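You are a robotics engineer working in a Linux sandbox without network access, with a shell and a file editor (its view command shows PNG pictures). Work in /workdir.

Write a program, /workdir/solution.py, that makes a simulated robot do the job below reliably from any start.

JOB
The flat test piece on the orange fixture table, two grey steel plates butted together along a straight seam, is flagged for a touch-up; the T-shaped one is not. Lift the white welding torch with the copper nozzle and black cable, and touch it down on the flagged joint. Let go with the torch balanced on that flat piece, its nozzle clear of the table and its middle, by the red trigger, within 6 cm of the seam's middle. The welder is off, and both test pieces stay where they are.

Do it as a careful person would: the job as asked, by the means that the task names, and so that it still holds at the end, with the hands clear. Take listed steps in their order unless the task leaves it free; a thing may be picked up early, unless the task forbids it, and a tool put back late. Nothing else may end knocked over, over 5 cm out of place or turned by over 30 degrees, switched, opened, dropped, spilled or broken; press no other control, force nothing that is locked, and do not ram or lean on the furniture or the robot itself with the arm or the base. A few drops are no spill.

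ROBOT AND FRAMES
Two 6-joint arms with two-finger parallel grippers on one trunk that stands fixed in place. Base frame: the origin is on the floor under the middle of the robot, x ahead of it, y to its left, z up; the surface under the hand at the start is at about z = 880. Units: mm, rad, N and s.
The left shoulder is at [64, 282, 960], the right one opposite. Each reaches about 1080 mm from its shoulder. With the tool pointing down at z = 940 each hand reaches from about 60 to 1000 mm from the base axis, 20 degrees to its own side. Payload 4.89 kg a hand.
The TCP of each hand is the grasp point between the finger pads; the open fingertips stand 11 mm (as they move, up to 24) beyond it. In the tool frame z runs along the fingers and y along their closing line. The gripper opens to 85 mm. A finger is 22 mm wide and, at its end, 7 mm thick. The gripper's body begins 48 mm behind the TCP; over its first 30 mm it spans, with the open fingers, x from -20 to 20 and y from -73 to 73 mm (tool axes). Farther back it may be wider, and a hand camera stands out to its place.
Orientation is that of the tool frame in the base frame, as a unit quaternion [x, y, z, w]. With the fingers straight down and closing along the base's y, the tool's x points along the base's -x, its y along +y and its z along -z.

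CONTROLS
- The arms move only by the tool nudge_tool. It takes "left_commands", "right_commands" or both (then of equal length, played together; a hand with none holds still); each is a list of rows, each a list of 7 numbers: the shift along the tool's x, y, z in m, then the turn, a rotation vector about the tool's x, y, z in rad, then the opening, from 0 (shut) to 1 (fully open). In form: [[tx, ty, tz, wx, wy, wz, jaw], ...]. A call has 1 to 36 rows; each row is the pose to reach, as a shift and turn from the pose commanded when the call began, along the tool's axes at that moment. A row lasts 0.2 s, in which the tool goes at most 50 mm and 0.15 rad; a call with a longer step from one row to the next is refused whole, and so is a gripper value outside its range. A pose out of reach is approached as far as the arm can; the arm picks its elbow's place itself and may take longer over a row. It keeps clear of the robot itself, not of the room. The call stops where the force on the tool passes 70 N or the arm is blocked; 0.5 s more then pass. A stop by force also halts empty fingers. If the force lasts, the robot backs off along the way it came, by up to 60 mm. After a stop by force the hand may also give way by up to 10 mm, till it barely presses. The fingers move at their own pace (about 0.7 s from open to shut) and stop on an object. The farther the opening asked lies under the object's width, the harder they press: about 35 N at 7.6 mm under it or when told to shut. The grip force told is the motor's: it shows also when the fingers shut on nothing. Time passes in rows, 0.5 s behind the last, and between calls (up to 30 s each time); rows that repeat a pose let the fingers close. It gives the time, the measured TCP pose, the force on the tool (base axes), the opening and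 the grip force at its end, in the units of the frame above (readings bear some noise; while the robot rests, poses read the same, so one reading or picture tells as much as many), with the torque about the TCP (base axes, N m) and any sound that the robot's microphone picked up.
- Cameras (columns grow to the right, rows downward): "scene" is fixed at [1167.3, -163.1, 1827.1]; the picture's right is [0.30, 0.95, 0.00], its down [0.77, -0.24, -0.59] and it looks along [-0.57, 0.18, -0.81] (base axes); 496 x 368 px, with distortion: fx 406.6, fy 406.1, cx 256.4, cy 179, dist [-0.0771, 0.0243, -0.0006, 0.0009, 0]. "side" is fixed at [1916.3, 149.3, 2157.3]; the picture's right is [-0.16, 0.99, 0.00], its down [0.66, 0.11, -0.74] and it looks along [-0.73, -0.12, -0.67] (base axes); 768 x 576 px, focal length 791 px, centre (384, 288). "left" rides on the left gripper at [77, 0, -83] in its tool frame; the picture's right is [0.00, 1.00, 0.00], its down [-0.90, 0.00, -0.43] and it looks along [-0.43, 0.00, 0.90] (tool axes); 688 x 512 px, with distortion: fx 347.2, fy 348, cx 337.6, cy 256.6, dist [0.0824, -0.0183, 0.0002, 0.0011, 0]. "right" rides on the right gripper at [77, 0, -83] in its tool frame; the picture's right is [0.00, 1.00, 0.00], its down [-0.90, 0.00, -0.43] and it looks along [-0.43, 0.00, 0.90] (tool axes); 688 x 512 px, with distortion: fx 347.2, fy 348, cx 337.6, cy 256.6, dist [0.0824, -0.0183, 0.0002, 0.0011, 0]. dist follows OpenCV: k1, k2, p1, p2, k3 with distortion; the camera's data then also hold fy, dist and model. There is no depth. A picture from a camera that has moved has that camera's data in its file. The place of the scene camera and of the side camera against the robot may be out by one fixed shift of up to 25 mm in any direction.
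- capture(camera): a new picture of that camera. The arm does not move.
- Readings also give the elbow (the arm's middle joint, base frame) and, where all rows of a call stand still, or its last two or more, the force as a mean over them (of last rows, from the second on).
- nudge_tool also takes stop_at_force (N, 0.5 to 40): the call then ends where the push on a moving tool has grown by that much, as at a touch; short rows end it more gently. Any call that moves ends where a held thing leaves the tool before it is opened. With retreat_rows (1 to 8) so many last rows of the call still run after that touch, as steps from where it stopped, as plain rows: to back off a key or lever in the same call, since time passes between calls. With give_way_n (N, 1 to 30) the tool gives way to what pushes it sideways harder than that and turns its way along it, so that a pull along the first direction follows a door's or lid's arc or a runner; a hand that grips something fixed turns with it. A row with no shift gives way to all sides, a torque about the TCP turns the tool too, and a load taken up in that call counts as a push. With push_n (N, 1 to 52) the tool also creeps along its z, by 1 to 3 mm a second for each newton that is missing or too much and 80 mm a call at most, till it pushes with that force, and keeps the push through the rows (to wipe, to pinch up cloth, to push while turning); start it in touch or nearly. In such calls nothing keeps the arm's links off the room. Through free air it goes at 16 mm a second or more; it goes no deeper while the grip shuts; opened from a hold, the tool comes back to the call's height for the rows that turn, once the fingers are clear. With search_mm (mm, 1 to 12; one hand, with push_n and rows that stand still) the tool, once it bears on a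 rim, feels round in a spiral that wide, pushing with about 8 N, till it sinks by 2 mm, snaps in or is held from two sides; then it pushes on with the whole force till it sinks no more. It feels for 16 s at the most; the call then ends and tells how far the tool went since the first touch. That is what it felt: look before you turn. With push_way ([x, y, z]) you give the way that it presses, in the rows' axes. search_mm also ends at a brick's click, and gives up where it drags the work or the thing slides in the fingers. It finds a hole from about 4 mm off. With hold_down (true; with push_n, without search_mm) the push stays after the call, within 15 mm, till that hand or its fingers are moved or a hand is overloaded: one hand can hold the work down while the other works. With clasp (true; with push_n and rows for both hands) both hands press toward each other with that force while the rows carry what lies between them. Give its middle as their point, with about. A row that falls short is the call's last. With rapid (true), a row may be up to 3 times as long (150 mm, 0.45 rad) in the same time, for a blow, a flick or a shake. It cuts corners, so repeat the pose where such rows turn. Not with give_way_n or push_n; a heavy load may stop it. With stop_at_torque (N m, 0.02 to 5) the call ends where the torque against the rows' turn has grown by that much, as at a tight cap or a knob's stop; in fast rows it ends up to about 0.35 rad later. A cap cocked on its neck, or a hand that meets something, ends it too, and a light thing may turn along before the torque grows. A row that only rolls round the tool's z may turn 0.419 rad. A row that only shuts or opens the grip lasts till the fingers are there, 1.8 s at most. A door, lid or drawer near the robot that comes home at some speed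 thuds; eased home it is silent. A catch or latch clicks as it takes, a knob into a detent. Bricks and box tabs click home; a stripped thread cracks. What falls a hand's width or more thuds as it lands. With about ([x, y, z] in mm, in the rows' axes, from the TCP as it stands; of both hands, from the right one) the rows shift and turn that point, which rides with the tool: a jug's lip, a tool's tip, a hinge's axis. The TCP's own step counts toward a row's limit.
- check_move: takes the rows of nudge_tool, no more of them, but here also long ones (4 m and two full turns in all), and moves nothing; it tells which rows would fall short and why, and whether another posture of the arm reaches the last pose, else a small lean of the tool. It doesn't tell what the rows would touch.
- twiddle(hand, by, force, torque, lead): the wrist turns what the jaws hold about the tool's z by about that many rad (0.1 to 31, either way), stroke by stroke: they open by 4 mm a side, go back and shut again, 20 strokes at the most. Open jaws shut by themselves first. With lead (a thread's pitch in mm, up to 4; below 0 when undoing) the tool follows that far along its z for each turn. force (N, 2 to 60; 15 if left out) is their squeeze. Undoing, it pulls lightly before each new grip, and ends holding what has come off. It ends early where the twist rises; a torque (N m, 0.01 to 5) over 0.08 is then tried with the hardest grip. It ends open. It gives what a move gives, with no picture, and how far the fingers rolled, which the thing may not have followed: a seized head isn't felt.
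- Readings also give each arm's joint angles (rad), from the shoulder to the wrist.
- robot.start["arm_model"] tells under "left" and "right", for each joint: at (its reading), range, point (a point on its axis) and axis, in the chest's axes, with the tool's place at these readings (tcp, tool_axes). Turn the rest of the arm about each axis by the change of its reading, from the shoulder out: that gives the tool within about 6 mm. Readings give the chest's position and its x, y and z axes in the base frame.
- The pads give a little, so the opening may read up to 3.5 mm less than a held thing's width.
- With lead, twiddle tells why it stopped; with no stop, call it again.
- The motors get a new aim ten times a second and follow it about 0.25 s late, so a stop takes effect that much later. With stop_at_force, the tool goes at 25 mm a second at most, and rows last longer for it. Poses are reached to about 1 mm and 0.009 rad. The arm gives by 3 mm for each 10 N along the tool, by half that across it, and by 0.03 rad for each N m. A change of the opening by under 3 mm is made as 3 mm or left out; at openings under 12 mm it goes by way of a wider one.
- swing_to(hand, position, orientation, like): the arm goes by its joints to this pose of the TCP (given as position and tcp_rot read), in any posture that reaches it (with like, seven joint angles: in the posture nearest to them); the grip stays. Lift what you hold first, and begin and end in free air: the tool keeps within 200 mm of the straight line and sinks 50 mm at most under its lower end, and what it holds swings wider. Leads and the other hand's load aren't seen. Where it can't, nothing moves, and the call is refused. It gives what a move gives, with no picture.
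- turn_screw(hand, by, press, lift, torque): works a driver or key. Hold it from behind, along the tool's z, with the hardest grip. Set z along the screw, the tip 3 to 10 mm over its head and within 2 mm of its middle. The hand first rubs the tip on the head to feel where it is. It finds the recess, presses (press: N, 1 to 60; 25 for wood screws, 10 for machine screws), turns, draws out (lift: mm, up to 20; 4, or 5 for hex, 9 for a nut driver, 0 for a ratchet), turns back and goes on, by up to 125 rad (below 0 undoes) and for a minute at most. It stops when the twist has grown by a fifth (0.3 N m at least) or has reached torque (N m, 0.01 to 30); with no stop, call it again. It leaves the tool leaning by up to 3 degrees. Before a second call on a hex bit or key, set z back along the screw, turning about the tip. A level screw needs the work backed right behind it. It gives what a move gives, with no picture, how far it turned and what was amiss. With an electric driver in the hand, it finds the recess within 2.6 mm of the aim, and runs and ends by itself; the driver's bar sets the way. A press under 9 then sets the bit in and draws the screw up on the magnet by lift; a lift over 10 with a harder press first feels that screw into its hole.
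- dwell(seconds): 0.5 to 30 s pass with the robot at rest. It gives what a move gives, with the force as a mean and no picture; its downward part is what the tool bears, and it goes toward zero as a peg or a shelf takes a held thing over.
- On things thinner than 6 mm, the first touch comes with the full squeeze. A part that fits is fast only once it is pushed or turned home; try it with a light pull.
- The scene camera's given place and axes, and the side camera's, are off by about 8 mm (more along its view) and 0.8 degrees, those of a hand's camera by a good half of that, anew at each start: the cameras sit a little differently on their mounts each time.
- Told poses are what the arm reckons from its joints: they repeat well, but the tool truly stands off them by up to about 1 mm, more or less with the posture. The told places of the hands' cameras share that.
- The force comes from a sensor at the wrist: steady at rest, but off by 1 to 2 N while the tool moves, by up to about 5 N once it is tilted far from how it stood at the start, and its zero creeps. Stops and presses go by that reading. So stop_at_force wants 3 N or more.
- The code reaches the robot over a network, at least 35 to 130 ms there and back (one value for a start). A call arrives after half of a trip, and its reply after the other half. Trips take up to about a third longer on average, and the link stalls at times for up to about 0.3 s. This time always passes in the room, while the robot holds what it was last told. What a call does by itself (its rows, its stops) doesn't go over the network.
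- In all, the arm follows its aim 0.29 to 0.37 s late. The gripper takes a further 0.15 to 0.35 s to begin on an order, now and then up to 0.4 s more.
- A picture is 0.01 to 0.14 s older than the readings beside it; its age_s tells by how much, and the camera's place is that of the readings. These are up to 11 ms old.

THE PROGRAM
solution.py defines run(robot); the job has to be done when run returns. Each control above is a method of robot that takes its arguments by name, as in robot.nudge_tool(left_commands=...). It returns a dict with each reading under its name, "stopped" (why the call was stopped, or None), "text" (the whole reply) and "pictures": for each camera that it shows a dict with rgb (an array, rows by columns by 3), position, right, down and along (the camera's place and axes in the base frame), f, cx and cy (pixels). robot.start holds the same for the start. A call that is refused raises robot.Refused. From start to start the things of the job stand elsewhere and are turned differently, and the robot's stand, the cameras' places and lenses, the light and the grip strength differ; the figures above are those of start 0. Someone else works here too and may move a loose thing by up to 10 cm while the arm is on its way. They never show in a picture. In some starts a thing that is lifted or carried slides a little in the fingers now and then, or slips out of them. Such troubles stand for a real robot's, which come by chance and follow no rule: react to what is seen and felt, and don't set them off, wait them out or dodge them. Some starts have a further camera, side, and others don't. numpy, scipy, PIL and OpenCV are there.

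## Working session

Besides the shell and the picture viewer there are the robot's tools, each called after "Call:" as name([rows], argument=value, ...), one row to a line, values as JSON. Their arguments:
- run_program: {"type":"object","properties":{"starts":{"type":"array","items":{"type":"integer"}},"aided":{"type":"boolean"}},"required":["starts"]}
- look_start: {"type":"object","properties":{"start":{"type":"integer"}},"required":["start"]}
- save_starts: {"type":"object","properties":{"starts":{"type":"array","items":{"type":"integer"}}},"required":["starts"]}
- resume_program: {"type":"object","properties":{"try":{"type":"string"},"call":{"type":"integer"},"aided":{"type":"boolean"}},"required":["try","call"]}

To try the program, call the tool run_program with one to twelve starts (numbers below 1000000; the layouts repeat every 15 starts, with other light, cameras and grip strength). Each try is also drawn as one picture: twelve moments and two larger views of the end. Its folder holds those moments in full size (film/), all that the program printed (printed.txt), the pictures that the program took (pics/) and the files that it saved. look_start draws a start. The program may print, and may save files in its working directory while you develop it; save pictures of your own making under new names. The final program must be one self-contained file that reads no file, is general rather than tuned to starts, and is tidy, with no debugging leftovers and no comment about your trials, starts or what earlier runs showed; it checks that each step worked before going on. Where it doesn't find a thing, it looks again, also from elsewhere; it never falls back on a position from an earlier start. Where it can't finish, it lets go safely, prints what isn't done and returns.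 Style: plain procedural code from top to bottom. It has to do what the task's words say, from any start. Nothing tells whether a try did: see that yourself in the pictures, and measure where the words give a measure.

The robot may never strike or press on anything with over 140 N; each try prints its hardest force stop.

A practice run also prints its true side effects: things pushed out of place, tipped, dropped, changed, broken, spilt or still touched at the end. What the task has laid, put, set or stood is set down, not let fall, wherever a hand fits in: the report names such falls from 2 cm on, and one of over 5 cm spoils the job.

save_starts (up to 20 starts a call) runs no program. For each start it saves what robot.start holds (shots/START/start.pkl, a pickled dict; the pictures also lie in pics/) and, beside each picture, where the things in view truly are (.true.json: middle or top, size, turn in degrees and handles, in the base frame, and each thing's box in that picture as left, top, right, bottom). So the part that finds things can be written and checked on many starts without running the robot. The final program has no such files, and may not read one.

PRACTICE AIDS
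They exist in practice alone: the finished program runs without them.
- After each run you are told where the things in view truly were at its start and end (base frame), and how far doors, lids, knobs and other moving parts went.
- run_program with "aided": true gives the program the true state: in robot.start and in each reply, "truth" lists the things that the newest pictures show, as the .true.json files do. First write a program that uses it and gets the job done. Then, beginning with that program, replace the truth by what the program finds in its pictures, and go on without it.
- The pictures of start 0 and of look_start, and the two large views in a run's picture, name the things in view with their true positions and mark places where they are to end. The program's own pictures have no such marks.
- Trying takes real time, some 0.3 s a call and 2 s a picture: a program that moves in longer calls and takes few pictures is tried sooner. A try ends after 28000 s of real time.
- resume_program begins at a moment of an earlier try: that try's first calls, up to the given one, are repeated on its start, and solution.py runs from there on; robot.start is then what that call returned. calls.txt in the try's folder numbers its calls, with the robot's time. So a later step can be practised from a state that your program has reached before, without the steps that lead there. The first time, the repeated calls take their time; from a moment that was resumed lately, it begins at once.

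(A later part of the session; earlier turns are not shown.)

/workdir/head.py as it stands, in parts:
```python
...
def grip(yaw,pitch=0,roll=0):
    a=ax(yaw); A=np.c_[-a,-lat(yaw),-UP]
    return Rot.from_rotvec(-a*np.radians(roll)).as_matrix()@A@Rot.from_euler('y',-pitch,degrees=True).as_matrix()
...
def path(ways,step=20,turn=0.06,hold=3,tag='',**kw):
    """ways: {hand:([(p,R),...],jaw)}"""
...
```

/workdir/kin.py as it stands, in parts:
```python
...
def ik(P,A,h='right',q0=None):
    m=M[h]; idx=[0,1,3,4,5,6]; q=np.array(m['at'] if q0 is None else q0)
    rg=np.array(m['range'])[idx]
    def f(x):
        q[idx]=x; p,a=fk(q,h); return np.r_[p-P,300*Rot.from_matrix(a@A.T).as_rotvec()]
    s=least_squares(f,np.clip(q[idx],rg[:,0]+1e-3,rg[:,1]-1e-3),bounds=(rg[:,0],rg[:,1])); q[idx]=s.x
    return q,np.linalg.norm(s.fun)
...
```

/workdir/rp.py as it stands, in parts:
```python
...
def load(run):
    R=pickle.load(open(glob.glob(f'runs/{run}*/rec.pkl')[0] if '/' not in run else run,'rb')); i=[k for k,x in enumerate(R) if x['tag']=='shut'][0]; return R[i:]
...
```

View /workdir/runs/019_start5/film.png

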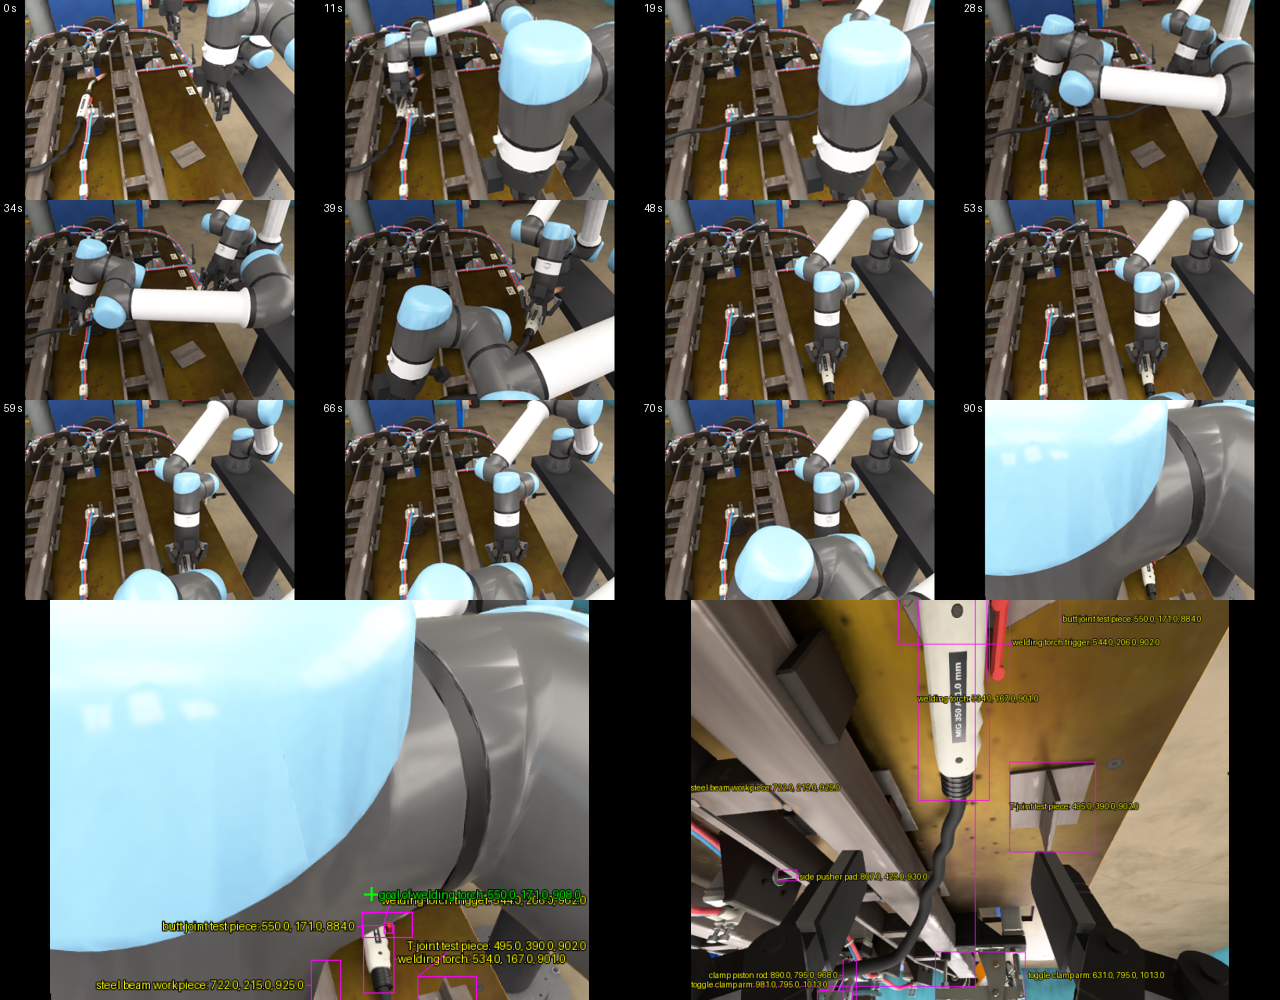

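```bash
cd /workdir; ls runs/021_start4/pics | grep png | head -30; ls runs/019_start5/pics | grep png | tr '\n' ' '; cat mos.py; cat fit2.txt
```

```text
000_left.png
000_right.png
000_scene.png
000_side.png
002_right.png
009_right.png
011_scene.png
012_right.png
014_scene.png
015_right.png
017_scene.png
018_right.png
020_scene.png
021_right.png
028_right.png
034_right.png
037_scene.png
038_right.png
040_scene.png
041_right.png
043_scene.png
044_right.png
046_scene.png
047_right.png
054_right.png
060_right.png
063_scene.png
064_right.png
066_scene.png
067_right.png
000_left.png 000_right.png 000_scene.png 000_side.png 008_scene.png 012_scene.png 014_left.png 016_left.png 023_scene.png 026_scene.png 028_scene.png 030_scene.png 032_scene.png 034_scene.png 037_scene.png 040_scene.png 043_scene.png 047_scene.png 049_scene.png 051_scene.png 056_right.png 058_left.png 060_left.png import cv2,numpy as np,sys,glob
out=sys.argv[1]; cols=int(sys.argv[2]); w=int(sys.argv[3]); fs=sys.argv[4:]
ims=[]
for f in fs:
    im=cv2.imread(f); im=cv2.resize(im,(w,int(w*0.745)),interpolation=cv2.INTER_AREA if im.shape[1]>w else cv2.INTER_CUBIC)
    p=f.split('/'); cv2.putText(im,(p[1] if len(p)>2 else '')+' '+p[-1][:-4],(5,18),0,0.55,(0,255,0),2); ims.append(im)
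while len(ims)%cols: ims.append(ims[0]*0)
cv2.imwrite(out,np.vstack([np.hstack(ims[i:i+cols]) for i in range(0,len(ims),cols)]))
339.8516949777254 386
0 267 {'EI': 210000.0, 'w': 0.00206, 'mu': 0.623, 'm': 10.8, 'sc': -36.8, 'zb': 292.0, 'xe': 1320.0, 'EIfar': 0.543, 'EImid': 0.374, 'gam': 2.78, 'tc': -6.36, 'ke': 4460.0, 'ya': -4.53, 'xa': 0.902, 'kz': -3.95, 'kx': 6.66, 'mut': 0.635, 'hw': 3.31}
1 256 {'EI': 212000.0, 'w': 0.00205, 'mu': 0.63, 'm': 10.8, 'sc': -36.3, 'zb': 261.0, 'xe': 1320.0, 'EIfar': 0.547, 'EImid': 0.369, 'gam': 2.83, 'tc': -6.58, 'ke': 4600.0, 'ya': -8.02, 'xa': 0.93, 'kz': -4.88, 'kx': 7.6, 'mut': 0.624, 'hw': 3.29}
```

```bash
cd /workdir; python3 mos.py /tmp/m.png 3 460 runs/021_start4/pics/{002,009,012,015,018,021}_right.png runs/019_start5/pics/{014,016,058}_left.png
```

```text
(no output)
```

View /tmp/m.png

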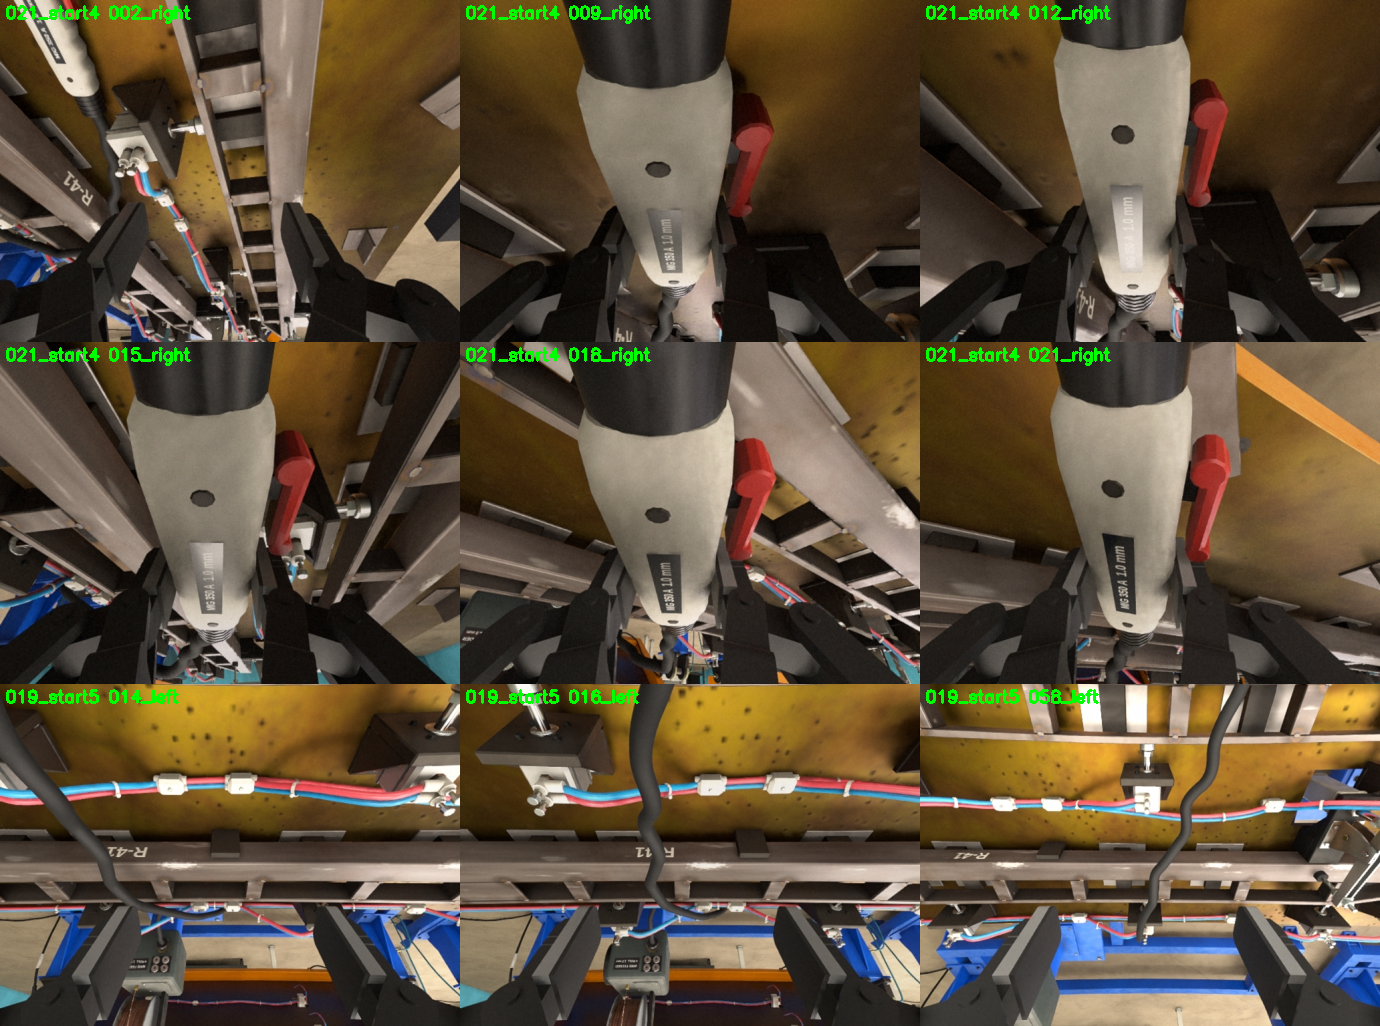

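```bash
cd /workdir; cat > /tmp/v.py <<'E'
import sys; sys.path.insert(0,'/workdir')
import numpy as np, pickle, os
os.chdir('/tmp')
from kin import ik,fk
exec(open('/workdir/head.py').read().split("st={'cmd'")[0])
for i in range(15):
    s=pickle.load(open(f'/workdir/shots/{i}/start.pkl','rb')); print(i,s['left_position'],s['right_position'],s['chest position'],np.round(s['right_tcp_rot'],2))
print(list(s))
def eye(h,e,yaw,p,r=0):
    R=grip(yaw,p,r); P=np.array(e,float)-R@[77,0,-83]; q,err=ik(P,R,h); print(h,e,yaw,p,r,P.round(),'err %.1f'%err,q.round(2))
eye('left',(400,130,1280),0,-10); eye('left',(490,290,1280),0,-10)
for e in [(700,-420,1230),(780,-410,1230),(820,-380,1200),(850,-300,1150),(880,-300,1150),(800,-200,1200),(700,0,1250),(750,100,1200),(500,-100,1250),(480,-250,1100),(400,-250,1100),(600,100,1100)]:
    for r in (0,12): eye('right',e,85,0,r)
E
python3 /tmp/v.py; cat fit2.txt | cut -c1-20
```

```text
0 [636.3, 302.6, 1103.5] [513.0, -226.1, 1183.8] [-0.1, 0.0, 960.1] [0. 1. 0. 0.]
1 [594.4, 339.1, 1148.9] [587.0, -182.3, 1109.9] [0.0, 0.1, 960.0] [0. 1. 0. 0.]
2 [519.9, 209.5, 1101.5] [499.7, -253.8, 1149.4] [-0.2, 0.2, 959.8] [0. 1. 0. 0.]
3 [553.8, 86.6, 1101.1] [595.0, -387.4, 1096.8] [0.1, 0.1, 960.0] [ 0.  1. -0.  0.]
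4 [472.5, 42.1, 1112.3] [573.9, -344.5, 1189.6] [0.1, 0.1, 960.2] [0. 1. 0. 0.]
5 [516.7, 217.5, 1153.9] [503.1, -246.9, 1140.5] [-0.2, 0.1, 960.1] [0. 1. 0. 0.]
6 [507.8, 237.7, 1154.3] [513.8, -222.8, 1156.1] [-0.0, 0.0, 960.0] [ 0.  1.  0. -0.]
7 [477.8, 293.5, 1175.5] [526.7, -191.6, 1177.7] [0.2, 0.0, 960.1] [0. 1. 0. 0.]
8 [538.9, 153.1, 1155.4] [500.4, -252.7, 1143.2] [-0.1, 0.1, 960.0] [0. 1. 0. 0.]
9 [456.4, 128.3, 1195.9] [598.5, -296.7, 1162.9] [0.1, 0.1, 960.0] [0. 1. 0. 0.]
10 [582.4, 260.7, 1122.9] [535.1, -166.8, 1172.6] [-0.0, -0.1, 959.9] [0. 1. 0. 0.]
11 [563.2, 219.0, 1137.8] [498.1, -257.1, 1130.2] [-0.1, 0.0, 960.0] [0. 1. 0. 0.]
12 [550.0, 110.4, 1115.9] [495.0, -262.6, 1152.4] [-0.1, -0.0, 960.0] [-0.  1.  0. -0.]
13 [497.8, 257.0, 1137.1] [514.2, -222.5, 1121.4] [0.1, -0.0, 960.0] [0. 1. 0. 0.]
14 [461.8, 109.0, 1190.8] [483.0, -284.5, 1162.0] [-0.2, -0.0, 959.8] [0. 1. 0. 0.]
['stopped', 'text', 'time_s', 'left_position', 'left_tcp_rot', 'left_contact_force', 'left_moment', 'left_gripper_width', 'left_finger_force', 'left_joint angles', 'left_elbow', 'right_position', 'right_tcp_rot', 'right_contact_force', 'right_moment', 'right_gripper_width', 'right_finger_force', 'right_joint angles', 'right_elbow', 'chest position', 'chest axes', 'pictures', 'arm_model']
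left (400, 130, 1280) 0 -10 0 [ 461.  130. 1185.] err 0.0 [0.32 0.06 0.   1.37 1.26 1.52 0.32]
left (490, 290, 1280) 0 -10 0 [ 551.  290. 1185.] err 0.0 [-0.01  0.11  0.    1.31  1.25  1.57 -0.01]
right (700, -420, 1230) 85 0 0 [ 707. -343. 1147.] err 0.0 [-0.09  0.35  0.    1.14  1.49  1.57 -1.57]
right (700, -420, 1230) 85 0 12 [ 724. -345. 1149.] err 0.0 [-0.09  0.27  0.    1.31  1.79  1.57 -1.57]
right (780, -410, 1230) 85 0 0 [ 787. -333. 1147.] err 0.0 [-0.07  0.58  0.    0.79  1.38  1.57 -1.55]
right (780, -410, 1230) 85 0 12 [ 804. -335. 1149.] err 0.0 [-0.06  0.48  0.    1.01  1.71  1.58 -1.55]
right (820, -380, 1200) 85 0 0 [ 827. -303. 1117.] err 0.0 [-0.02  0.72  0.    0.65  1.37  1.57 -1.51]
right (820, -380, 1200) 85 0 12 [ 844. -305. 1119.] err 0.0 [-0.02  0.61  0.    0.9   1.71  1.58 -1.5 ]
right (850, -300, 1150) 85 0 0 [ 857. -223. 1067.] err 0.0 [ 0.08  0.87  0.    0.51  1.38  1.57 -1.41]
right (850, -300, 1150) 85 0 12 [ 874. -225. 1069.] err 0.0 [ 0.08  0.75  0.    0.79  1.74  1.61 -1.4 ]
right (880, -300, 1150) 85 0 0 [ 887. -223. 1067.] err 0.5 [ 0.08  1.11  0.    0.03  1.15  1.57 -1.41]
right (880, -300, 1150) 85 0 12 [ 904. -225. 1069.] err 0.0 [ 0.08  0.85  0.    0.6   1.66  1.61 -1.41]
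right (800, -200, 1200) 85 0 0 [ 807. -123. 1117.] err 0.0 [ 0.21  0.85  0.    0.42  1.27  1.57 -1.27]
right (800, -200, 1200) 85 0 12 [ 824. -125. 1119.] err 0.0 [ 0.22  0.71  0.    0.73  1.64  1.63 -1.27]
right (700, 0, 1250) 85 0 0 [ 707.   77. 1167.] err 13.9 [ 0.49  0.98  0.    0.03  1.05  1.57 -1.  ]
right (700, 0, 1250) 85 0 12 [ 724.   75. 1169.] err 0.0 [ 0.51  0.84  0.    0.34  1.36  1.69 -0.98]
right (750, 100, 1200) 85 0 0 [ 757.  177. 1117.] err 62.7 [ 0.55  1.09  0.    0.03  1.26  1.55 -0.93]
right (750, 100, 1200) 85 0 12 [ 774.  175. 1119.] err 41.8 [ 0.58  1.11  0.    0.03  1.4   1.69 -0.93]
right (500, -100, 1250) 85 0 0 [ 507.  -23. 1167.] err 0.0 [ 0.5   0.22  0.    1.27  1.48  1.57 -0.98]
right (500, -100, 1250) 85 0 12 [ 524.  -25. 1169.] err 0.0 [ 0.53  0.16  0.    1.38  1.72  1.69 -0.96]
right (480, -250, 1100) 85 0 0 [ 487. -173. 1017.] err 0.0 [ 0.25  0.01  0.    1.89  1.9   1.57 -1.23]
right (480, -250, 1100) 85 0 12 [ 504. -175. 1019.] err 0.0 [ 0.27 -0.03  0.    1.99  2.16  1.64 -1.22]
right (400, -250, 1100) 85 0 0 [ 407. -173. 1017.] err 0.0 [ 0.3  -0.16  0.    2.05  1.88  1.57 -1.19]
right (400, -250, 1100) 85 0 12 [ 424. -175. 1019.] err 0.0 [ 0.33 -0.21  0.    2.14  2.13  1.66 -1.16]
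right (600, 100, 1100) 85 0 0 [ 607.  177. 1017.] err 0.0 [ 0.66  0.8   0.    0.76  1.56  1.57 -0.82]
right (600, 100, 1100) 85 0 12 [ 624.  175. 1019.] err 0.0 [ 0.69  0.75  0.    0.9   1.8   1.72 -0.8 ]
339.8516949777254 38
0 267 {'EI': 210000.
1 256 {'EI': 212000.
2 235 {'EI': 221000.
3 231 {'EI': 226000.
```

```bash
cd /workdir; cat > m_move.py <<'E'
# ---------------------------------------------------------------- frames and motion

def ahead(yaw):
    return np.array([np.cos(np.radians(yaw)), np.sin(np.radians(yaw)), 0.0])


def aside(yaw):
    return ahead(yaw - 90)


def tool(yaw, pitch=0.0, roll=0.0):
    """Fingers down, closing across yaw; pitch swings their tips along yaw, roll to its right."""
    return Rotation.from_euler('ZXY', [yaw + 180, roll, 180 + pitch], degrees=True).as_matrix()


def pose(hand):
    return np.array(now[hand + '_position']), Rotation.from_quat(now[hand + '_tcp_rot']).as_matrix()


def force(hand):
    return np.array(now[hand + '_contact_force'])


def travel(robot, step=20.0, stop_at_force=None, **ways):
    """Each hand is given (waypoints, opening) and goes through its waypoints in step with the other."""
    legs = {hand: [pose(hand)] + list(points) for hand, (points, _) in ways.items()}
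    track = {hand: [] for hand in ways}
    for i in range(len(next(iter(legs.values()))) - 1):
        shift = {hand: np.asarray(leg[i + 1][0]) - leg[i][0] for hand, leg in legs.items()}
        turn = {hand: Rotation.from_matrix(leg[i][1].T @ leg[i + 1][1]) for hand, leg in legs.items()}
        count = 1 + int(max(max(np.linalg.norm(shift[h]), 330 * turn[h].magnitude()) for h in ways) / step)
        for hand, leg in legs.items():
            track[hand] += [(leg[i][0] + u * shift[hand], leg[i][1] @ (turn[hand] ** u).as_matrix())
                            for u in np.arange(1, count + 1) / count]
    options = {'stop_at_force': stop_at_force} if stop_at_force else {}
    for first in range(0, len(track[hand]), 33):
        for hand, (_, opening) in ways.items():
            origin, axes = pose(hand)
            rows = [[*(axes.T @ (p - origin) / 1000), *Rotation.from_matrix(axes.T @ r).as_rotvec(), opening]
                    for p, r in track[hand][first:first + 33]]
            options[hand + '_commands'] = np.array(rows + rows[-1:] * 2).tolist()
        now.update(robot.nudge_tool(**options))
        if now['stopped']:
            raise RuntimeError('a move was stopped: ' + now['stopped'])
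    for hand, leg in legs.items():
        if np.linalg.norm(pose(hand)[0] - leg[-1][0]) > 25:
            raise RuntimeError(f'the {hand} hand fell short of its aim')


def shift_hand(robot, hand, shift, opening, **options):
    position, axes = pose(hand)
    travel(robot, **{hand: ([(position + shift, axes)], opening)}, **options)


def set_jaws(robot, hand, opening):
    """Opens or shuts the fingers where they are and tells the width they come to."""
    now.update(robot.nudge_tool(**{hand + '_commands': [[0, 0, 0, 0, 0, 0, opening]] * 6}))
    return now[hand + '_gripper_width']


def snap(robot, hand):
    now.update(robot.capture(camera=hand))
    return now['pictures'][hand]


def look(robot, hand, eye, axes):
    """Brings the empty hand's camera to eye and takes a picture."""
    travel(robot, step=40, **{hand: ([(np.asarray(eye) - axes @ CAMERA, axes)], 1)})
    return snap(robot, hand)


E
cat > /tmp/t.py <<'E'
import numpy as np,os
os.chdir('/tmp')
from scipy.spatial.transform import Rotation
exec(open('/workdir/head.py').read().split("st={'cmd'")[0])
exec(open('/workdir/m_move.py').read())
print(np.abs(tool(80,20,7)-grip(80,20,7)).max()); print(tool(80,20,7).round(2),grip(80,20,7).round(2))
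import scipy; print(scipy.__version__)
E
python3 /tmp/t.py; cat runs/019_start5/calls.txt | head -20
```

```text
1.9549342907176093
[[ 0.12  0.98  0.17]
 [ 0.93 -0.17  0.32]
 [ 0.34  0.12 -0.93]] [[-0.12 -0.98  0.17]
 [-0.93  0.17  0.32]
 [-0.34 -0.12 -0.93]]
1.16.1
1 3.0 s nudge_tool
2 5.3 s nudge_tool
3 7.2 s nudge_tool
4 8.3 s dwell
5 10.8 s nudge_tool
6 10.9 s capture
7 18.8 s nudge_tool
8 20.2 s nudge_tool
9 20.2 s capture
10 23.2 s nudge_tool
11 23.2 s capture
12 25.2 s nudge_tool
13 25.2 s capture
14 27.8 s nudge_tool
15 29.9 s nudge_tool
16 31.0 s dwell
17 33.5 s nudge_tool
18 33.6 s capture
19 38.7 s nudge_tool
20 38.8 s capture
```

```bash
cd /workdir; sed -i "s/\[yaw + 180, roll, 180 + pitch\]/[yaw, -roll, 180 - pitch]/" m_move.py; python3 /tmp/t.py | head -1
cat > m_top.py <<'E'
"""Lays the welding torch on the flat test piece: the right hand carries it, the left leads its cable."""
import cv2
import numpy as np
from scipy.ndimage import maximum_filter
from scipy.spatial.transform import Rotation

UP = np.array([0.0, 0.0, 1.0])
TABLE = 880.0
CAMERA = np.array([77.0, 0.0, -83.0])   # a hand camera's place in the tool frame

now = {}                                # the robot's latest readings


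E
cat > dev.py <<'E'


# ---- development wrapper
import pickle as _pk
LOG=open('log.txt','w'); REC=[]; TR={}
def log(*a): print(*a,file=LOG,flush=True)
def _f(v,n=0): return ','.join(f'{x:.{n}f}' for x in np.atleast_1d(v))
def true_torch(T):
    if not all('welding torch'+k in T for k in ('',' nozzle',' trigger')): return None
    t=T['welding torch']; H=np.array(t['handles'][0],float); N=np.array(T['welding torch nozzle']['centre'],float); g=T['welding torch trigger']
    A=np.array([[-228,40,0],[-85.5,29.6,0],[0,-300,0.]]); Bv=np.array([N-H,np.array(t['centre'])-H,300*np.array(g['axis'])*np.sign(np.array(g['axis'])@aside(t['yaw']+130))])
    Q=Rotation.align_vectors(Bv,A,weights=[1,.01,1])[0].as_matrix(); a=Q[:,0]; l=-Q[:,1]
    return dict(H=H,Q=Q,N=N,mid=np.array(t['centre'],float),ypr=np.degrees([np.arctan2(a[1],a[0]),np.arcsin(a[2]),-np.arcsin(l[2])]),clr=(H-252*a-57*l)[2]-890)
class Spy:
    def __init__(s,r): s.r=r; s.start=r.start; s.Refused=r.Refused; s.n=0; s.see(r.start)
    def see(s,r):
        T={t['name']:t for t in r.get('truth',[])}; TR.update(T); return T
    def __getattr__(s,k):
        def f(**a):
            r=getattr(s.r,k)(**a); s.n+=1
            e=dict(n=s.n,call=k,args=a,r={q:v for q,v in r.items() if q not in ('pictures','truth')})
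            if k=='capture': e['T']=s.see(r); e['torch']=true_torch(e['T'])
            REC.append(e); _pk.dump(REC,open('rec.pkl','wb'))
            if r.get('stopped'): log('STOP',s.n,r['stopped'][:100])
            return r
        return f
def mark(robot,tag,cam='scene'):
    s=f'{tag:6s} c{robot.n} t{now["time_s"]:.0f}'
    for h in ('right','left'):
        if now[h+'_gripper_width']<50: s+=f' {h[0].upper()} {_f(pose(h)[0])} w{now[h+"_gripper_width"]:.0f} F {_f(force(h),1)}'
    REC[-1]['tag']=tag
    if 'truth' in robot.start and cam:
        robot.capture(camera=cam); REC[-1]['tag']=tag+'_'; t=REC[-1]['torch']
        if t:
            s+=f" T {_f(t['H'])} ypr {_f(t['ypr'],1)} clr {t['clr']:.0f} nz {t['N'][2]:.0f}"
            if t['H'][2]<915 and t['H'][0]<680: s+=f" d {np.linalg.norm(t['mid']-TR['butt joint test piece']['centre']-[0,0,7]):.0f}"
    log(s)
_run=run
def run(robot): _run(Spy(robot))
E
cat > x_job.py <<'E'
def project(picture, points):
    d = np.asarray(points, float) - picture['position']
    z = d @ picture['along']
    x, y = d @ picture['right'] / z, d @ picture['down'] / z
    k1, k2, p1, p2, k3 = picture.get('dist', np.zeros(5))
    r2 = x * x + y * y
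    gain = 1 + r2 * (k1 + r2 * (k2 + r2 * k3))
    u = (x * gain + 2 * p1 * x * y + p2 * (r2 + 2 * x * x)) * picture['f'] + picture['cx']
    v = (y * gain + p1 * (r2 + 2 * y * y) + 2 * p2 * x * y) * picture.get('fy', picture['f']) + picture['cy']
    seen = (z > 0) & (r2 < 2.2)
    return np.where(seen, u, -9).astype('f4'), np.where(seen, v, -9).astype('f4')
def flat(c,X,Y,z):
    u,v=project(c,np.dstack([X,Y,np.zeros(X.shape)+z]))
    im=cv2.remap(c['rgb'],u,v,cv2.INTER_LINEAR)
    h,w=c['rgb'].shape[:2]
    return im,(u>=0)&(u<w-1)&(v>=0)&(v<h-1)
def trace(pics,xs,ys,zs):
    X,Y=np.meshgrid(xs,ys,indexing='ij'); vol=[]
    for z in zs:
        tot=0
        for c in pics:
            im,ok=flat(c,X,Y,z); im=im.astype('f4')
            v=np.log(im.max(2)+12); sat=(im.max(2)-im.min(2))/(im.max(2)+12)
            v=v+1.5*sat
            inner=cv2.blur(v,(7,1)); side=cv2.blur(v,(3,1))
            e=np.minimum(np.roll(side,7,1),np.roll(side,-7,1))-inner
            tot=tot+np.tanh(e)*ok+0.5*np.clip(0.15-cv2.blur(sat,(7,1)),-0.3,0)*ok
        vol.append(tot)
    vol=np.stack(vol,2)
    acc=[vol[0]]
    for i in range(1,len(xs)): acc.append(vol[i]+np.maximum(maximum_filter(acc[-1],(5,1)),maximum_filter(acc[-1],(5,3))-0.15))
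    j,k=np.unravel_index(acc[-1].argmax(),acc[-1].shape); out=[]
    for i in range(len(xs)-1,-1,-1):
        out.append((xs[i],ys[j],zs[k],vol[i,j,k]))
        if i:
            j0,k0=max(j-2,0),max(k-1,0); a=acc[i-1][j0:j+3,k0:k+2]-0.15*(np.arange(k0,min(k+2,len(zs)))!=k)
            dj,dk=np.unravel_index(a.argmax(),a.shape); j,k=j0+dj,k0+dk
    return np.array(out[::-1])

PITCH=20
def run(robot):
    now.update(robot.start)
    look(robot,'left',(400,170,1280),tool(0,-10)); look(robot,'left',(490,300,1280),tool(0,-10))
    look(robot,'right',(700,-370,1230),tool(85)); look(robot,'right',(830,-430,1220),tool(85))
    H=np.array(TR['welding torch']['handles'][0],float); pc=np.array(TR['butt joint test piece']['centre'],float); off=H-[913,-85,896]; edge=662+off[0]; Y=80
    ro=float(np.clip((np.hypot(H[0]-64,H[1]+282)-870)/6,0,12)); R=tool(Y,PITCH,ro)
    Rv=tool(Y,5,ro+10); look(robot,'right',H-150*ahead(Y)+200*UP-30*aside(Y),Rv)
    travel(robot,step=40,right=([(H+55*UP,R)],.8))
    try: travel(robot,stop_at_force=15,right=([(H+8*UP,R)],.8))
    except RuntimeError as e: log(e)
    snap(robot,'right'); z0=force('right')
    set_jaws(robot,'right',0); mark(robot,'shut','right')
    up=[(H+[5,0,16],tool(Y+2,PITCH,ro)),(H+[5,0,50],tool(Y+2,PITCH,ro+4)),(H+[-10,0,120],tool(Y+3,PITCH,9))]
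    W=[(off+p,tool(y,PITCH,r)) for p,y,r in [((875,-85,1040),72,9),((835,-65,1045),55,6),((740,-35,1045),40,3),((600,0,1035),31,0),((410-off[0],30,990),29,0)]]
    travel(robot,right=(up,0)); mark(robot,'up','right'); travel(robot,right=(W,0)); mark(robot,'stage','right'); snap(robot,'left')
    H0=pose('right')[0]; l=175; xg=H0[0]+330+l; yg=H0[1]+130; LP=24
    pics=[look(robot,'left',(xg-190,yg+dy,1185),tool(0,LP)) for dy in (90,-20)]
    C=trace(pics,np.arange(xg-120,xg+41,4.),np.arange(yg-130,yg+130,2.),np.arange(960,1090,3.))
    k=np.abs(C[:,0]-xg)<=30; fy=np.polyfit(C[k,0]-xg,C[k,1],1); fz=np.polyfit(C[k,0]-xg,C[k,2],1)
    ly0=np.degrees(np.arctan(fy[0])); G0=np.array([xg,fy[1],fz[1]+4]); log('cable',G0.round(),round(ly0),C[:,3].mean().round(2))
    R=tool(ly0,LP); travel(robot,step=40,left=([(G0-70*R[:,2],R)],.7)); travel(robot,left=([(G0,R)],.7)); zl=force('left'); set_jaws(robot,'left',0); mark(robot,'grip',None)
    q=dict(dY=4,sc=-78,tt=-15,ox=-70,oy=80,phi=12,lo=15,zo=1080,phi2=0,k=.95,gz=1028,ly=12,lp=5,tw=0); q['tt']=max(q['tt'],pc[0]-edge+69)
    Y=np.degrees(np.arccos((edge-21-pc[0]+q['tt']+8)/355))+q['dY']; Y0=29
    H=pc-q['sc']*ahead(Y)-q['tt']*aside(Y); K=H+340*ahead(Y)+58*aside(Y); o=np.array([q['ox'],q['oy'],0])
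    H[2]=q['zo']-53; Hs=[];Ls=[]; K0=H0+340*ahead(Y0)+58*aside(Y0); err=G0-K0-l*ahead(ly0)
    for u in np.arange(1,7)/6:
        Hu=H0+(H+o-H0)*u; Hu[2]=H0[2]+(H[2]-H0[2])*min(1,2.5*u); Yu=Y0+(Y-Y0)*u; ph=ly0+(q['phi']-ly0)*u
        Gu=Hu+340*ahead(Yu)+58*aside(Yu)+l*(1-.03*u)*ahead(ph)+err*(1-u); Gu[2]=G0[2]+(q['zo']+4-G0[2])*min(1,2.5*u)
        Hs.append((Hu,tool(Yu,PITCH))); Ls.append((Gu,tool(ly0+(q['phi']+q['lo']-ly0)*u,LP)))
    travel(robot,right=(Hs,0),left=(Ls,0)); mark(robot,'over')
    G=K+l*q['k']*ahead(q['phi2']); G[2]=q['gz']+4; H[2]=920; L=tool(q['phi2']+q['ly'],LP+q['lp']); R=tool(Y,PITCH)
    travel(robot,right=([(H+28*UP,R)],0),left=([(G+25*UP,L)],0)); mark(robot,'above','right')
    travel(robot,step=10,right=([(H,R)],0),left=([(G,L)],0))
    for i in range(6):
        f=force('right')[2]-z0[2]
        if abs(f-3)<2.5: break
        shift_hand(robot,'right',-UP*np.clip((3-f)*.4,-6,6),0)
    mark(robot,'press')
    for i in range(5):
        F=force('left')-zl; a=ahead(q['phi2']+q['ly']); side=F-(F@a)*a
        log('  ease',_f(pose('left')[0]),_f(F,1))
        if np.linalg.norm(side)<1.5: break
        shift_hand(robot,'left',np.clip(side*8,-25,25)+.5*(F@a)*a,0)
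    set_jaws(robot,'left',1); shift_hand(robot,'left',-80*pose('left')[1][:,2],1); mark(robot,'Lup')
    travel(robot,step=40,left=([(np.array([750,pose('left')[0][1]+50,1200.]),tool(0))],1))
    set_jaws(robot,'right',.52); set_jaws(robot,'right',.7); shift_hand(robot,'right',130*UP,.7); mark(robot,'free')
    N=H-228*ahead(Y)-40*aside(Y); N[2]=1110
    look(robot,'right',N+[-60,10,0],tool(85,-5)); look(robot,'right',N+[70,-30,0],tool(85,-5)); mark(robot,'end')
    log(robot.check_move(right_commands=[[0,0,0,0,0,0,1],[0,-.3,0,0,0,0,1],[0,-.9,0,0,0,0,1]]))
E
cat m_top.py m_move.py x_job.py dev.py > solution.py; python3 -c "import ast;ast.parse(open('solution.py').read())"; cat fit2.txt | cut -c1-20
```

```text
2.220446049250313e-16
339.8516949777254 38
0 267 {'EI': 210000.
1 256 {'EI': 212000.
2 235 {'EI': 221000.
3 231 {'EI': 226000.
4 228 {'EI': 229000.
```

Call:
run_program(starts=[12,4], aided=true)

```text
start 12: the program ran to its end; ended at 78 s after 51 calls; force stops 0; side effects: none; picture: runs/022_start12/film.png
truly, at the start (base frame, mm): welding torch middle [919.0, -213.0, 896.0], turned -50.0 degrees; butt joint test piece middle [526.0, 29.0, 884.0], turned -143.0 degrees; clamp piston rod middle [590.0, -435.0, 968.0], slid to -0.1 (shut -4.0, open 50.0); toggle clamp arm middle [681.0, -435.0, 1013.0], turned to -0.1 degrees (shut -3.0, open 78.0); steel beam workpiece middle [771.0, 215.0, 925.0], turned -90.0 degrees; clamp valve lever middle [359.0, -306.0, 848.0], turned to 50.0 degrees (shut -50.0, open 50.0); side pusher valve lever middle [359.0, -151.0, 848.0], turned to 50.0 degrees (shut -50.0, open 50.0); T-joint test piece middle [545.0, 390.0, 902.0], turned -90.0 degrees; side pusher pad middle [857.0,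 -35.0, 930.0], slid to 1.0 (shut -22.0, open 3.0); end pusher valve lever middle [359.0, -499.0, 848.0], turned to -50.0 degrees (shut -50.0, open 50.0)
truly, at the end (base frame, mm): welding torch middle [509.0, 38.0, 900.0], turned -70.0 degrees; butt joint test piece middle [526.0, 29.0, 884.0], turned -143.0 degrees; welding torch nozzle middle [429.0, -81.0, 889.0], turned -70.0 degrees; welding torch trigger middle [532.0, 70.0, 904.0], slid to -0.0 (shut 0.0, open 4.0); side pusher valve lever middle [359.0, -151.0, 848.0], turned to 50.0 degrees (shut -50.0, open 50.0); steel beam workpiece middle [771.0, 215.0, 925.0], turned -90.0 degrees; clamp valve lever middle [359.0, -306.0, 848.0], turned to 50.0 degrees (shut -50.0, open 50.0); side pusher pad middle [857.0, -35.0, 930.0], slid to 1.0 (shut -22.0, open 3.0); T-joint test piece middle [545.0, 390.0, 902.0], turned -90.0 degrees; clamp piston rod middle [590.0, -435.0, 968.0], slid to -0.1 (shut -4.0, open 50.0); toggle clamp arm middle [681.0, -435.0, 1013.0], turned to -0.1 degrees (shut -3.0, open 78.0); toggle clamp arm middle [681.0, 795.0, 1013.0], turned to -0.1 degrees (shut -3.0, open 78.0)
truly, parts that move: clamp piston rod slides from -4 (shut) to 50 (open) mm: -0.1 at the start, -0.1 to -0.1 on the way, -0.1 at the end; toggle clamp arm turns from -3 (shut) to 78 (open) degrees: -0.1 at the start, -0.1 to -0.1 on the way, -0.1 at the end; clamp valve lever turns from -50 (shut) to 50 (open) degrees: 50 at the start, 50 to 50 on the way, 50 at the end; side pusher valve lever turns from -50 (shut) to 50 (open) degrees: 50 at the start, 50 to 50 on the way, 50 at the end; side pusher pad slides from -22 (shut) to 3 (open) mm: 1 at the start, 0.9 to 1 on the way, 1 at the end; end pusher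 valve lever turns from -50 (shut) to 50 (open) degrees: -50 at the start, -50 to -50 on the way, -50 at the end; toggle clamp arm turns from -3 (shut) to 78 (open) degrees: -0.1 at the start, -0.1 to -0.1 on the way, -0.1 at the end; welding torch trigger slides from 0 (shut) to 4 (open) mm: -0 at the start, -0 to -0 on the way, -0 at the end

start 4: the program ran to its end; ended at 79 s after 51 calls; force stops 0; side effects: none; picture: runs/022_start4/film.png
truly, at the start (base frame, mm): welding torch middle [819.0, -263.0, 896.0], turned -50.0 degrees; butt joint test piece middle [398.0, -45.0, 884.0], turned -132.0 degrees; toggle clamp arm middle [581.0, -485.0, 1013.0], turned to -0.1 degrees (shut -3.0, open 78.0); clamp piston rod middle [490.0, -485.0, 968.0], slid to -0.1 (shut -4.0, open 50.0); steel beam workpiece middle [671.0, 165.0, 925.0], turned -90.0 degrees; side pusher pad middle [757.0, -85.0, 930.0], slid to 1.0 (shut -22.0, open 3.0); welding torch nozzle middle [784.0, -403.0, 896.0], turned -50.0 degrees; T-joint test piece middle [445.0, 340.0, 902.0], turned -90.0 degrees; clamp piston rod middle [840.0, -485.0, 968.0], slid to -0.1 (shut -4.0, open 50.0); side pusher pad middle [757.0, -565.0, 930.0], slid to 1.0 (shut -22.0, open 3.0); welding torch trigger middle [830.0, -225.0, 896.0], slid to -0.0 (shut 0.0, open 4.0); side pusher valve lever middle [259.0, -201.0, 848.0], turned to 50.0 degrees (shut -50.0, open 50.0); toggle clamp arm middle [931.0, -485.0, 1013.0], turned to -0.1 degrees (shut -3.0, open 78.0)
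truly, at the end (base frame, mm): welding torch middle [384.0, -32.0, 904.0], turned -77.0 degrees; butt joint test piece middle [398.0, -45.0, 884.0], turned -132.0 degrees; welding torch nozzle middle [290.0, -141.0, 891.0], turned -77.0 degrees; welding torch trigger middle [411.0, -3.0, 908.0], slid to -0.0 (shut 0.0, open 4.0); side pusher valve lever middle [259.0, -201.0, 848.0], turned to 50.0 degrees (shut -50.0, open 50.0); side pusher pad middle [757.0, 375.0, 930.0], slid to 1.0 (shut -22.0, open 3.0); steel beam workpiece middle [671.0, 165.0, 925.0], turned -90.0 degrees; clamp valve lever middle [259.0, -356.0, 848.0], turned to 50.0 degrees (shut -50.0, open 50.0); clamp piston rod middle [490.0, -485.0, 968.0], slid to -0.1 (shut -4.0, open 50.0); steel beam workpiece middle [1021.0, 165.0, 925.0], turned -90.0 degrees; side pusher pad middle [757.0, -85.0, 930.0], slid to 1.0 (shut -22.0, open 3.0); toggle clamp arm middle [581.0, -485.0, 1013.0], turned to -0.1 degrees (shut -3.0, open 78.0); T-joint test piece middle [445.0, 340.0, 902.0], turned -90.0 degrees
truly, parts that move: toggle clamp arm turns from -3 (shut) to 78 (open) degrees: -0.1 at the start, -0.1 to -0.1 on the way, -0.1 at the end; clamp piston rod slides from -4 (shut) to 50 (open) mm: -0.1 at the start, -0.1 to -0.1 on the way, -0.1 at the end; side pusher pad slides from -22 (shut) to 3 (open) mm: 1 at the start, 0.9 to 1 on the way, 1 at the end; welding torch trigger slides from 0 (shut) to 4 (open) mm: -0 at the start, -0 to -0 on the way, -0 at the end; side pusher valve lever turns from -50 (shut) to 50 (open) degrees: 50 at the start, 50 to 50 on the way, 50 at the end; toggle clamp arm turns from -3 (shut) to 78 (open) degrees: -0.1 at the start, -0.1 to -0.1 on the way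, -0.1 at the end; clamp valve lever turns from -50 (shut) to 50 (open) degrees: 50 at the start, 50 to 50 on the way, 50 at the end; toggle clamp arm turns from -3 (shut) to 78 (open) degrees: -0.1 at the start, -0.1 to -0.1 on the way, -0.1 at the end
```

```bash
cd /workdir; cut -c1-600 runs/022_start12/log.txt; head -n -1 runs/022_start4/log.txt; python3 mos.py /tmp/m.png 4 350 $(ls runs/022_start12/pics/*.png | grep -v 000_ | grep -v scene)
```

```text
shut   c14 t19 R 962,-135,908 w36 F -5.1,-0.6,5.7 T 964,-135,896 ypr 79.1,0.0,0.0 clr 6 nz 896
up     c16 t22 R 954,-136,1012 w36 F 2.1,0.1,-13.0 T 957,-136,1000 ypr 82.0,3.3,-1.1 clr 94 nz 986
stage  c19 t31 R 410,-20,991 w36 F 11.7,2.0,-11.5 T 411,-21,979 ypr 28.4,3.2,8.0 clr 83 nz 972
cable [ 915.   89. 1000.] 5 1.12
grip   c28 t42 R 410,-20,991 w36 F 12.1,2.2,-11.4 L 915,88,1000 w16 F -0.7,-0.6,0.6
over   c29 t49 R 497,176,1021 w36 F 3.0,2.3,-10.3 L 852,498,1084 w23 F 8.0,-11.0,-1.4 T 498,176,1008 ypr 67.0,8.2,10.3 clr 92 nz 983
above  c31 t51 R 568,94,946 w36 F 0.9,2.0,-11.0 L 920,393,1058 w20 F 0.7,-3.1,1.8 T 569,94,933 ypr 66.9,10.1,9.8 clr 9 nz 900
press  c35 t56 R 569,96,922 w36 F 0.4,2.4,1.7 L 918,388,1032 w19 F 2.4,-2.8,3.1 T 570,96,910 ypr 67.2,3.9,9.3 clr 12 nz 901 d 23
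  ease 918,388,1032 2.2,-2.9,2.4
  ease 925,364,1050 1.2,-1.2,-0.1
Lup    c39 t63 R 570,95,922 w36 F 1.6,1.2,2.1 T 571,95,910 ypr 66.5,4.2,9.2 clr 11 nz 900 d 23
free   c44 t73 T 577,96,910 ypr 60.2,4.1,-6.9 clr -5 nz 889 d 21
end    c49 t78 T 577,96,910 ypr 60.2,4.1,-6.9 clr -5 nz 889 d 21
{'stopped': None, 'text': 'right hand would fall short: row 3 (row 3: joint 3 at its end (1 is at the shoulder); short by 567.0 mm and 0.0 rad; no clear posture reaches the last pose from here)', 'right hand would fall short': 'row 3 (row 3: joint 3 at its end (1 is at the shoulder); short by 567.0 mm and 0.0 rad; no clear posture reaches the last pose from here)', 'truth': [{'name': 'welding torch', 'centre': [509.0, 38.0, 900.0], 'size': [190.0, 33.0, 310.0], 'yaw': -70.0, 'tilt': 98, 'foot_top_z': [859.0, 942.0], 'handles': [[577.0, 96.0, 910.0]]}, {'name': 'butt joint test piece', 'centre'
shut   c14 t20 R 863,-185,905 w37 F -0.6,1.6,2.1 T 864,-185,896 ypr 79.6,0.0,0.0 clr 6 nz 896
up     c16 t22 R 854,-185,1014 w37 F 1.7,1.0,-13.4 T 856,-185,1005 ypr 81.7,3.9,-7.5 clr 90 nz 984
stage  c18 t29 R 412,-77,985 w36 F 14.4,2.0,-12.7 T 413,-77,973 ypr 27.8,2.3,10.3 clr 83 nz 971
cable [917.  18. 983.] 6 1.29
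grip   c27 t42 R 412,-77,985 w36 F 15.6,3.1,-12.7 L 917,17,985 w16 F -3.8,0.4,1.4
over   c28 t48 R 373,98,1026 w36 F 8.8,6.9,-10.5 L 759,405,1084 w18 F 0.6,-11.9,-2.6 T 374,98,1011 ypr 61.5,9.1,11.5 clr 92 nz 983
above  c30 t51 R 446,17,948 w36 F 4.9,5.4,-9.5 L 823,295,1059 w17 F -3.4,-3.4,1.3 T 446,17,932 ypr 61.7,13.7,9.8 clr -8 nz 885
press  c32 t53 R 448,18,924 w36 F 5.3,6.6,0.8 L 822,293,1032 w17 F -2.2,-3.3,0.4 T 449,18,910 ypr 61.6,4.3,8.6 clr 10 nz 899 d 23
  ease 822,293,1032 -2.1,-4.6,-0.3
  ease 828,268,1030 0.0,-2.4,0.0
  ease 832,251,1029 1.0,-2.0,0.6
  ease 836,234,1033 1.8,-1.6,-0.3
  ease 840,218,1031 1.9,0.2,0.9
Lup    c39 t64 R 448,17,924 w36 F 3.8,2.8,0.2 T 449,17,910 ypr 61.4,4.0,8.7 clr 11 nz 900 d 23
free   c44 t74 T 458,17,912 ypr 53.2,5.3,-0.0 clr -1 nz 891 d 23
end    c49 t78 T 458,17,912 ypr 53.2,5.3,-0.0 clr -1 nz 891 d 23
```

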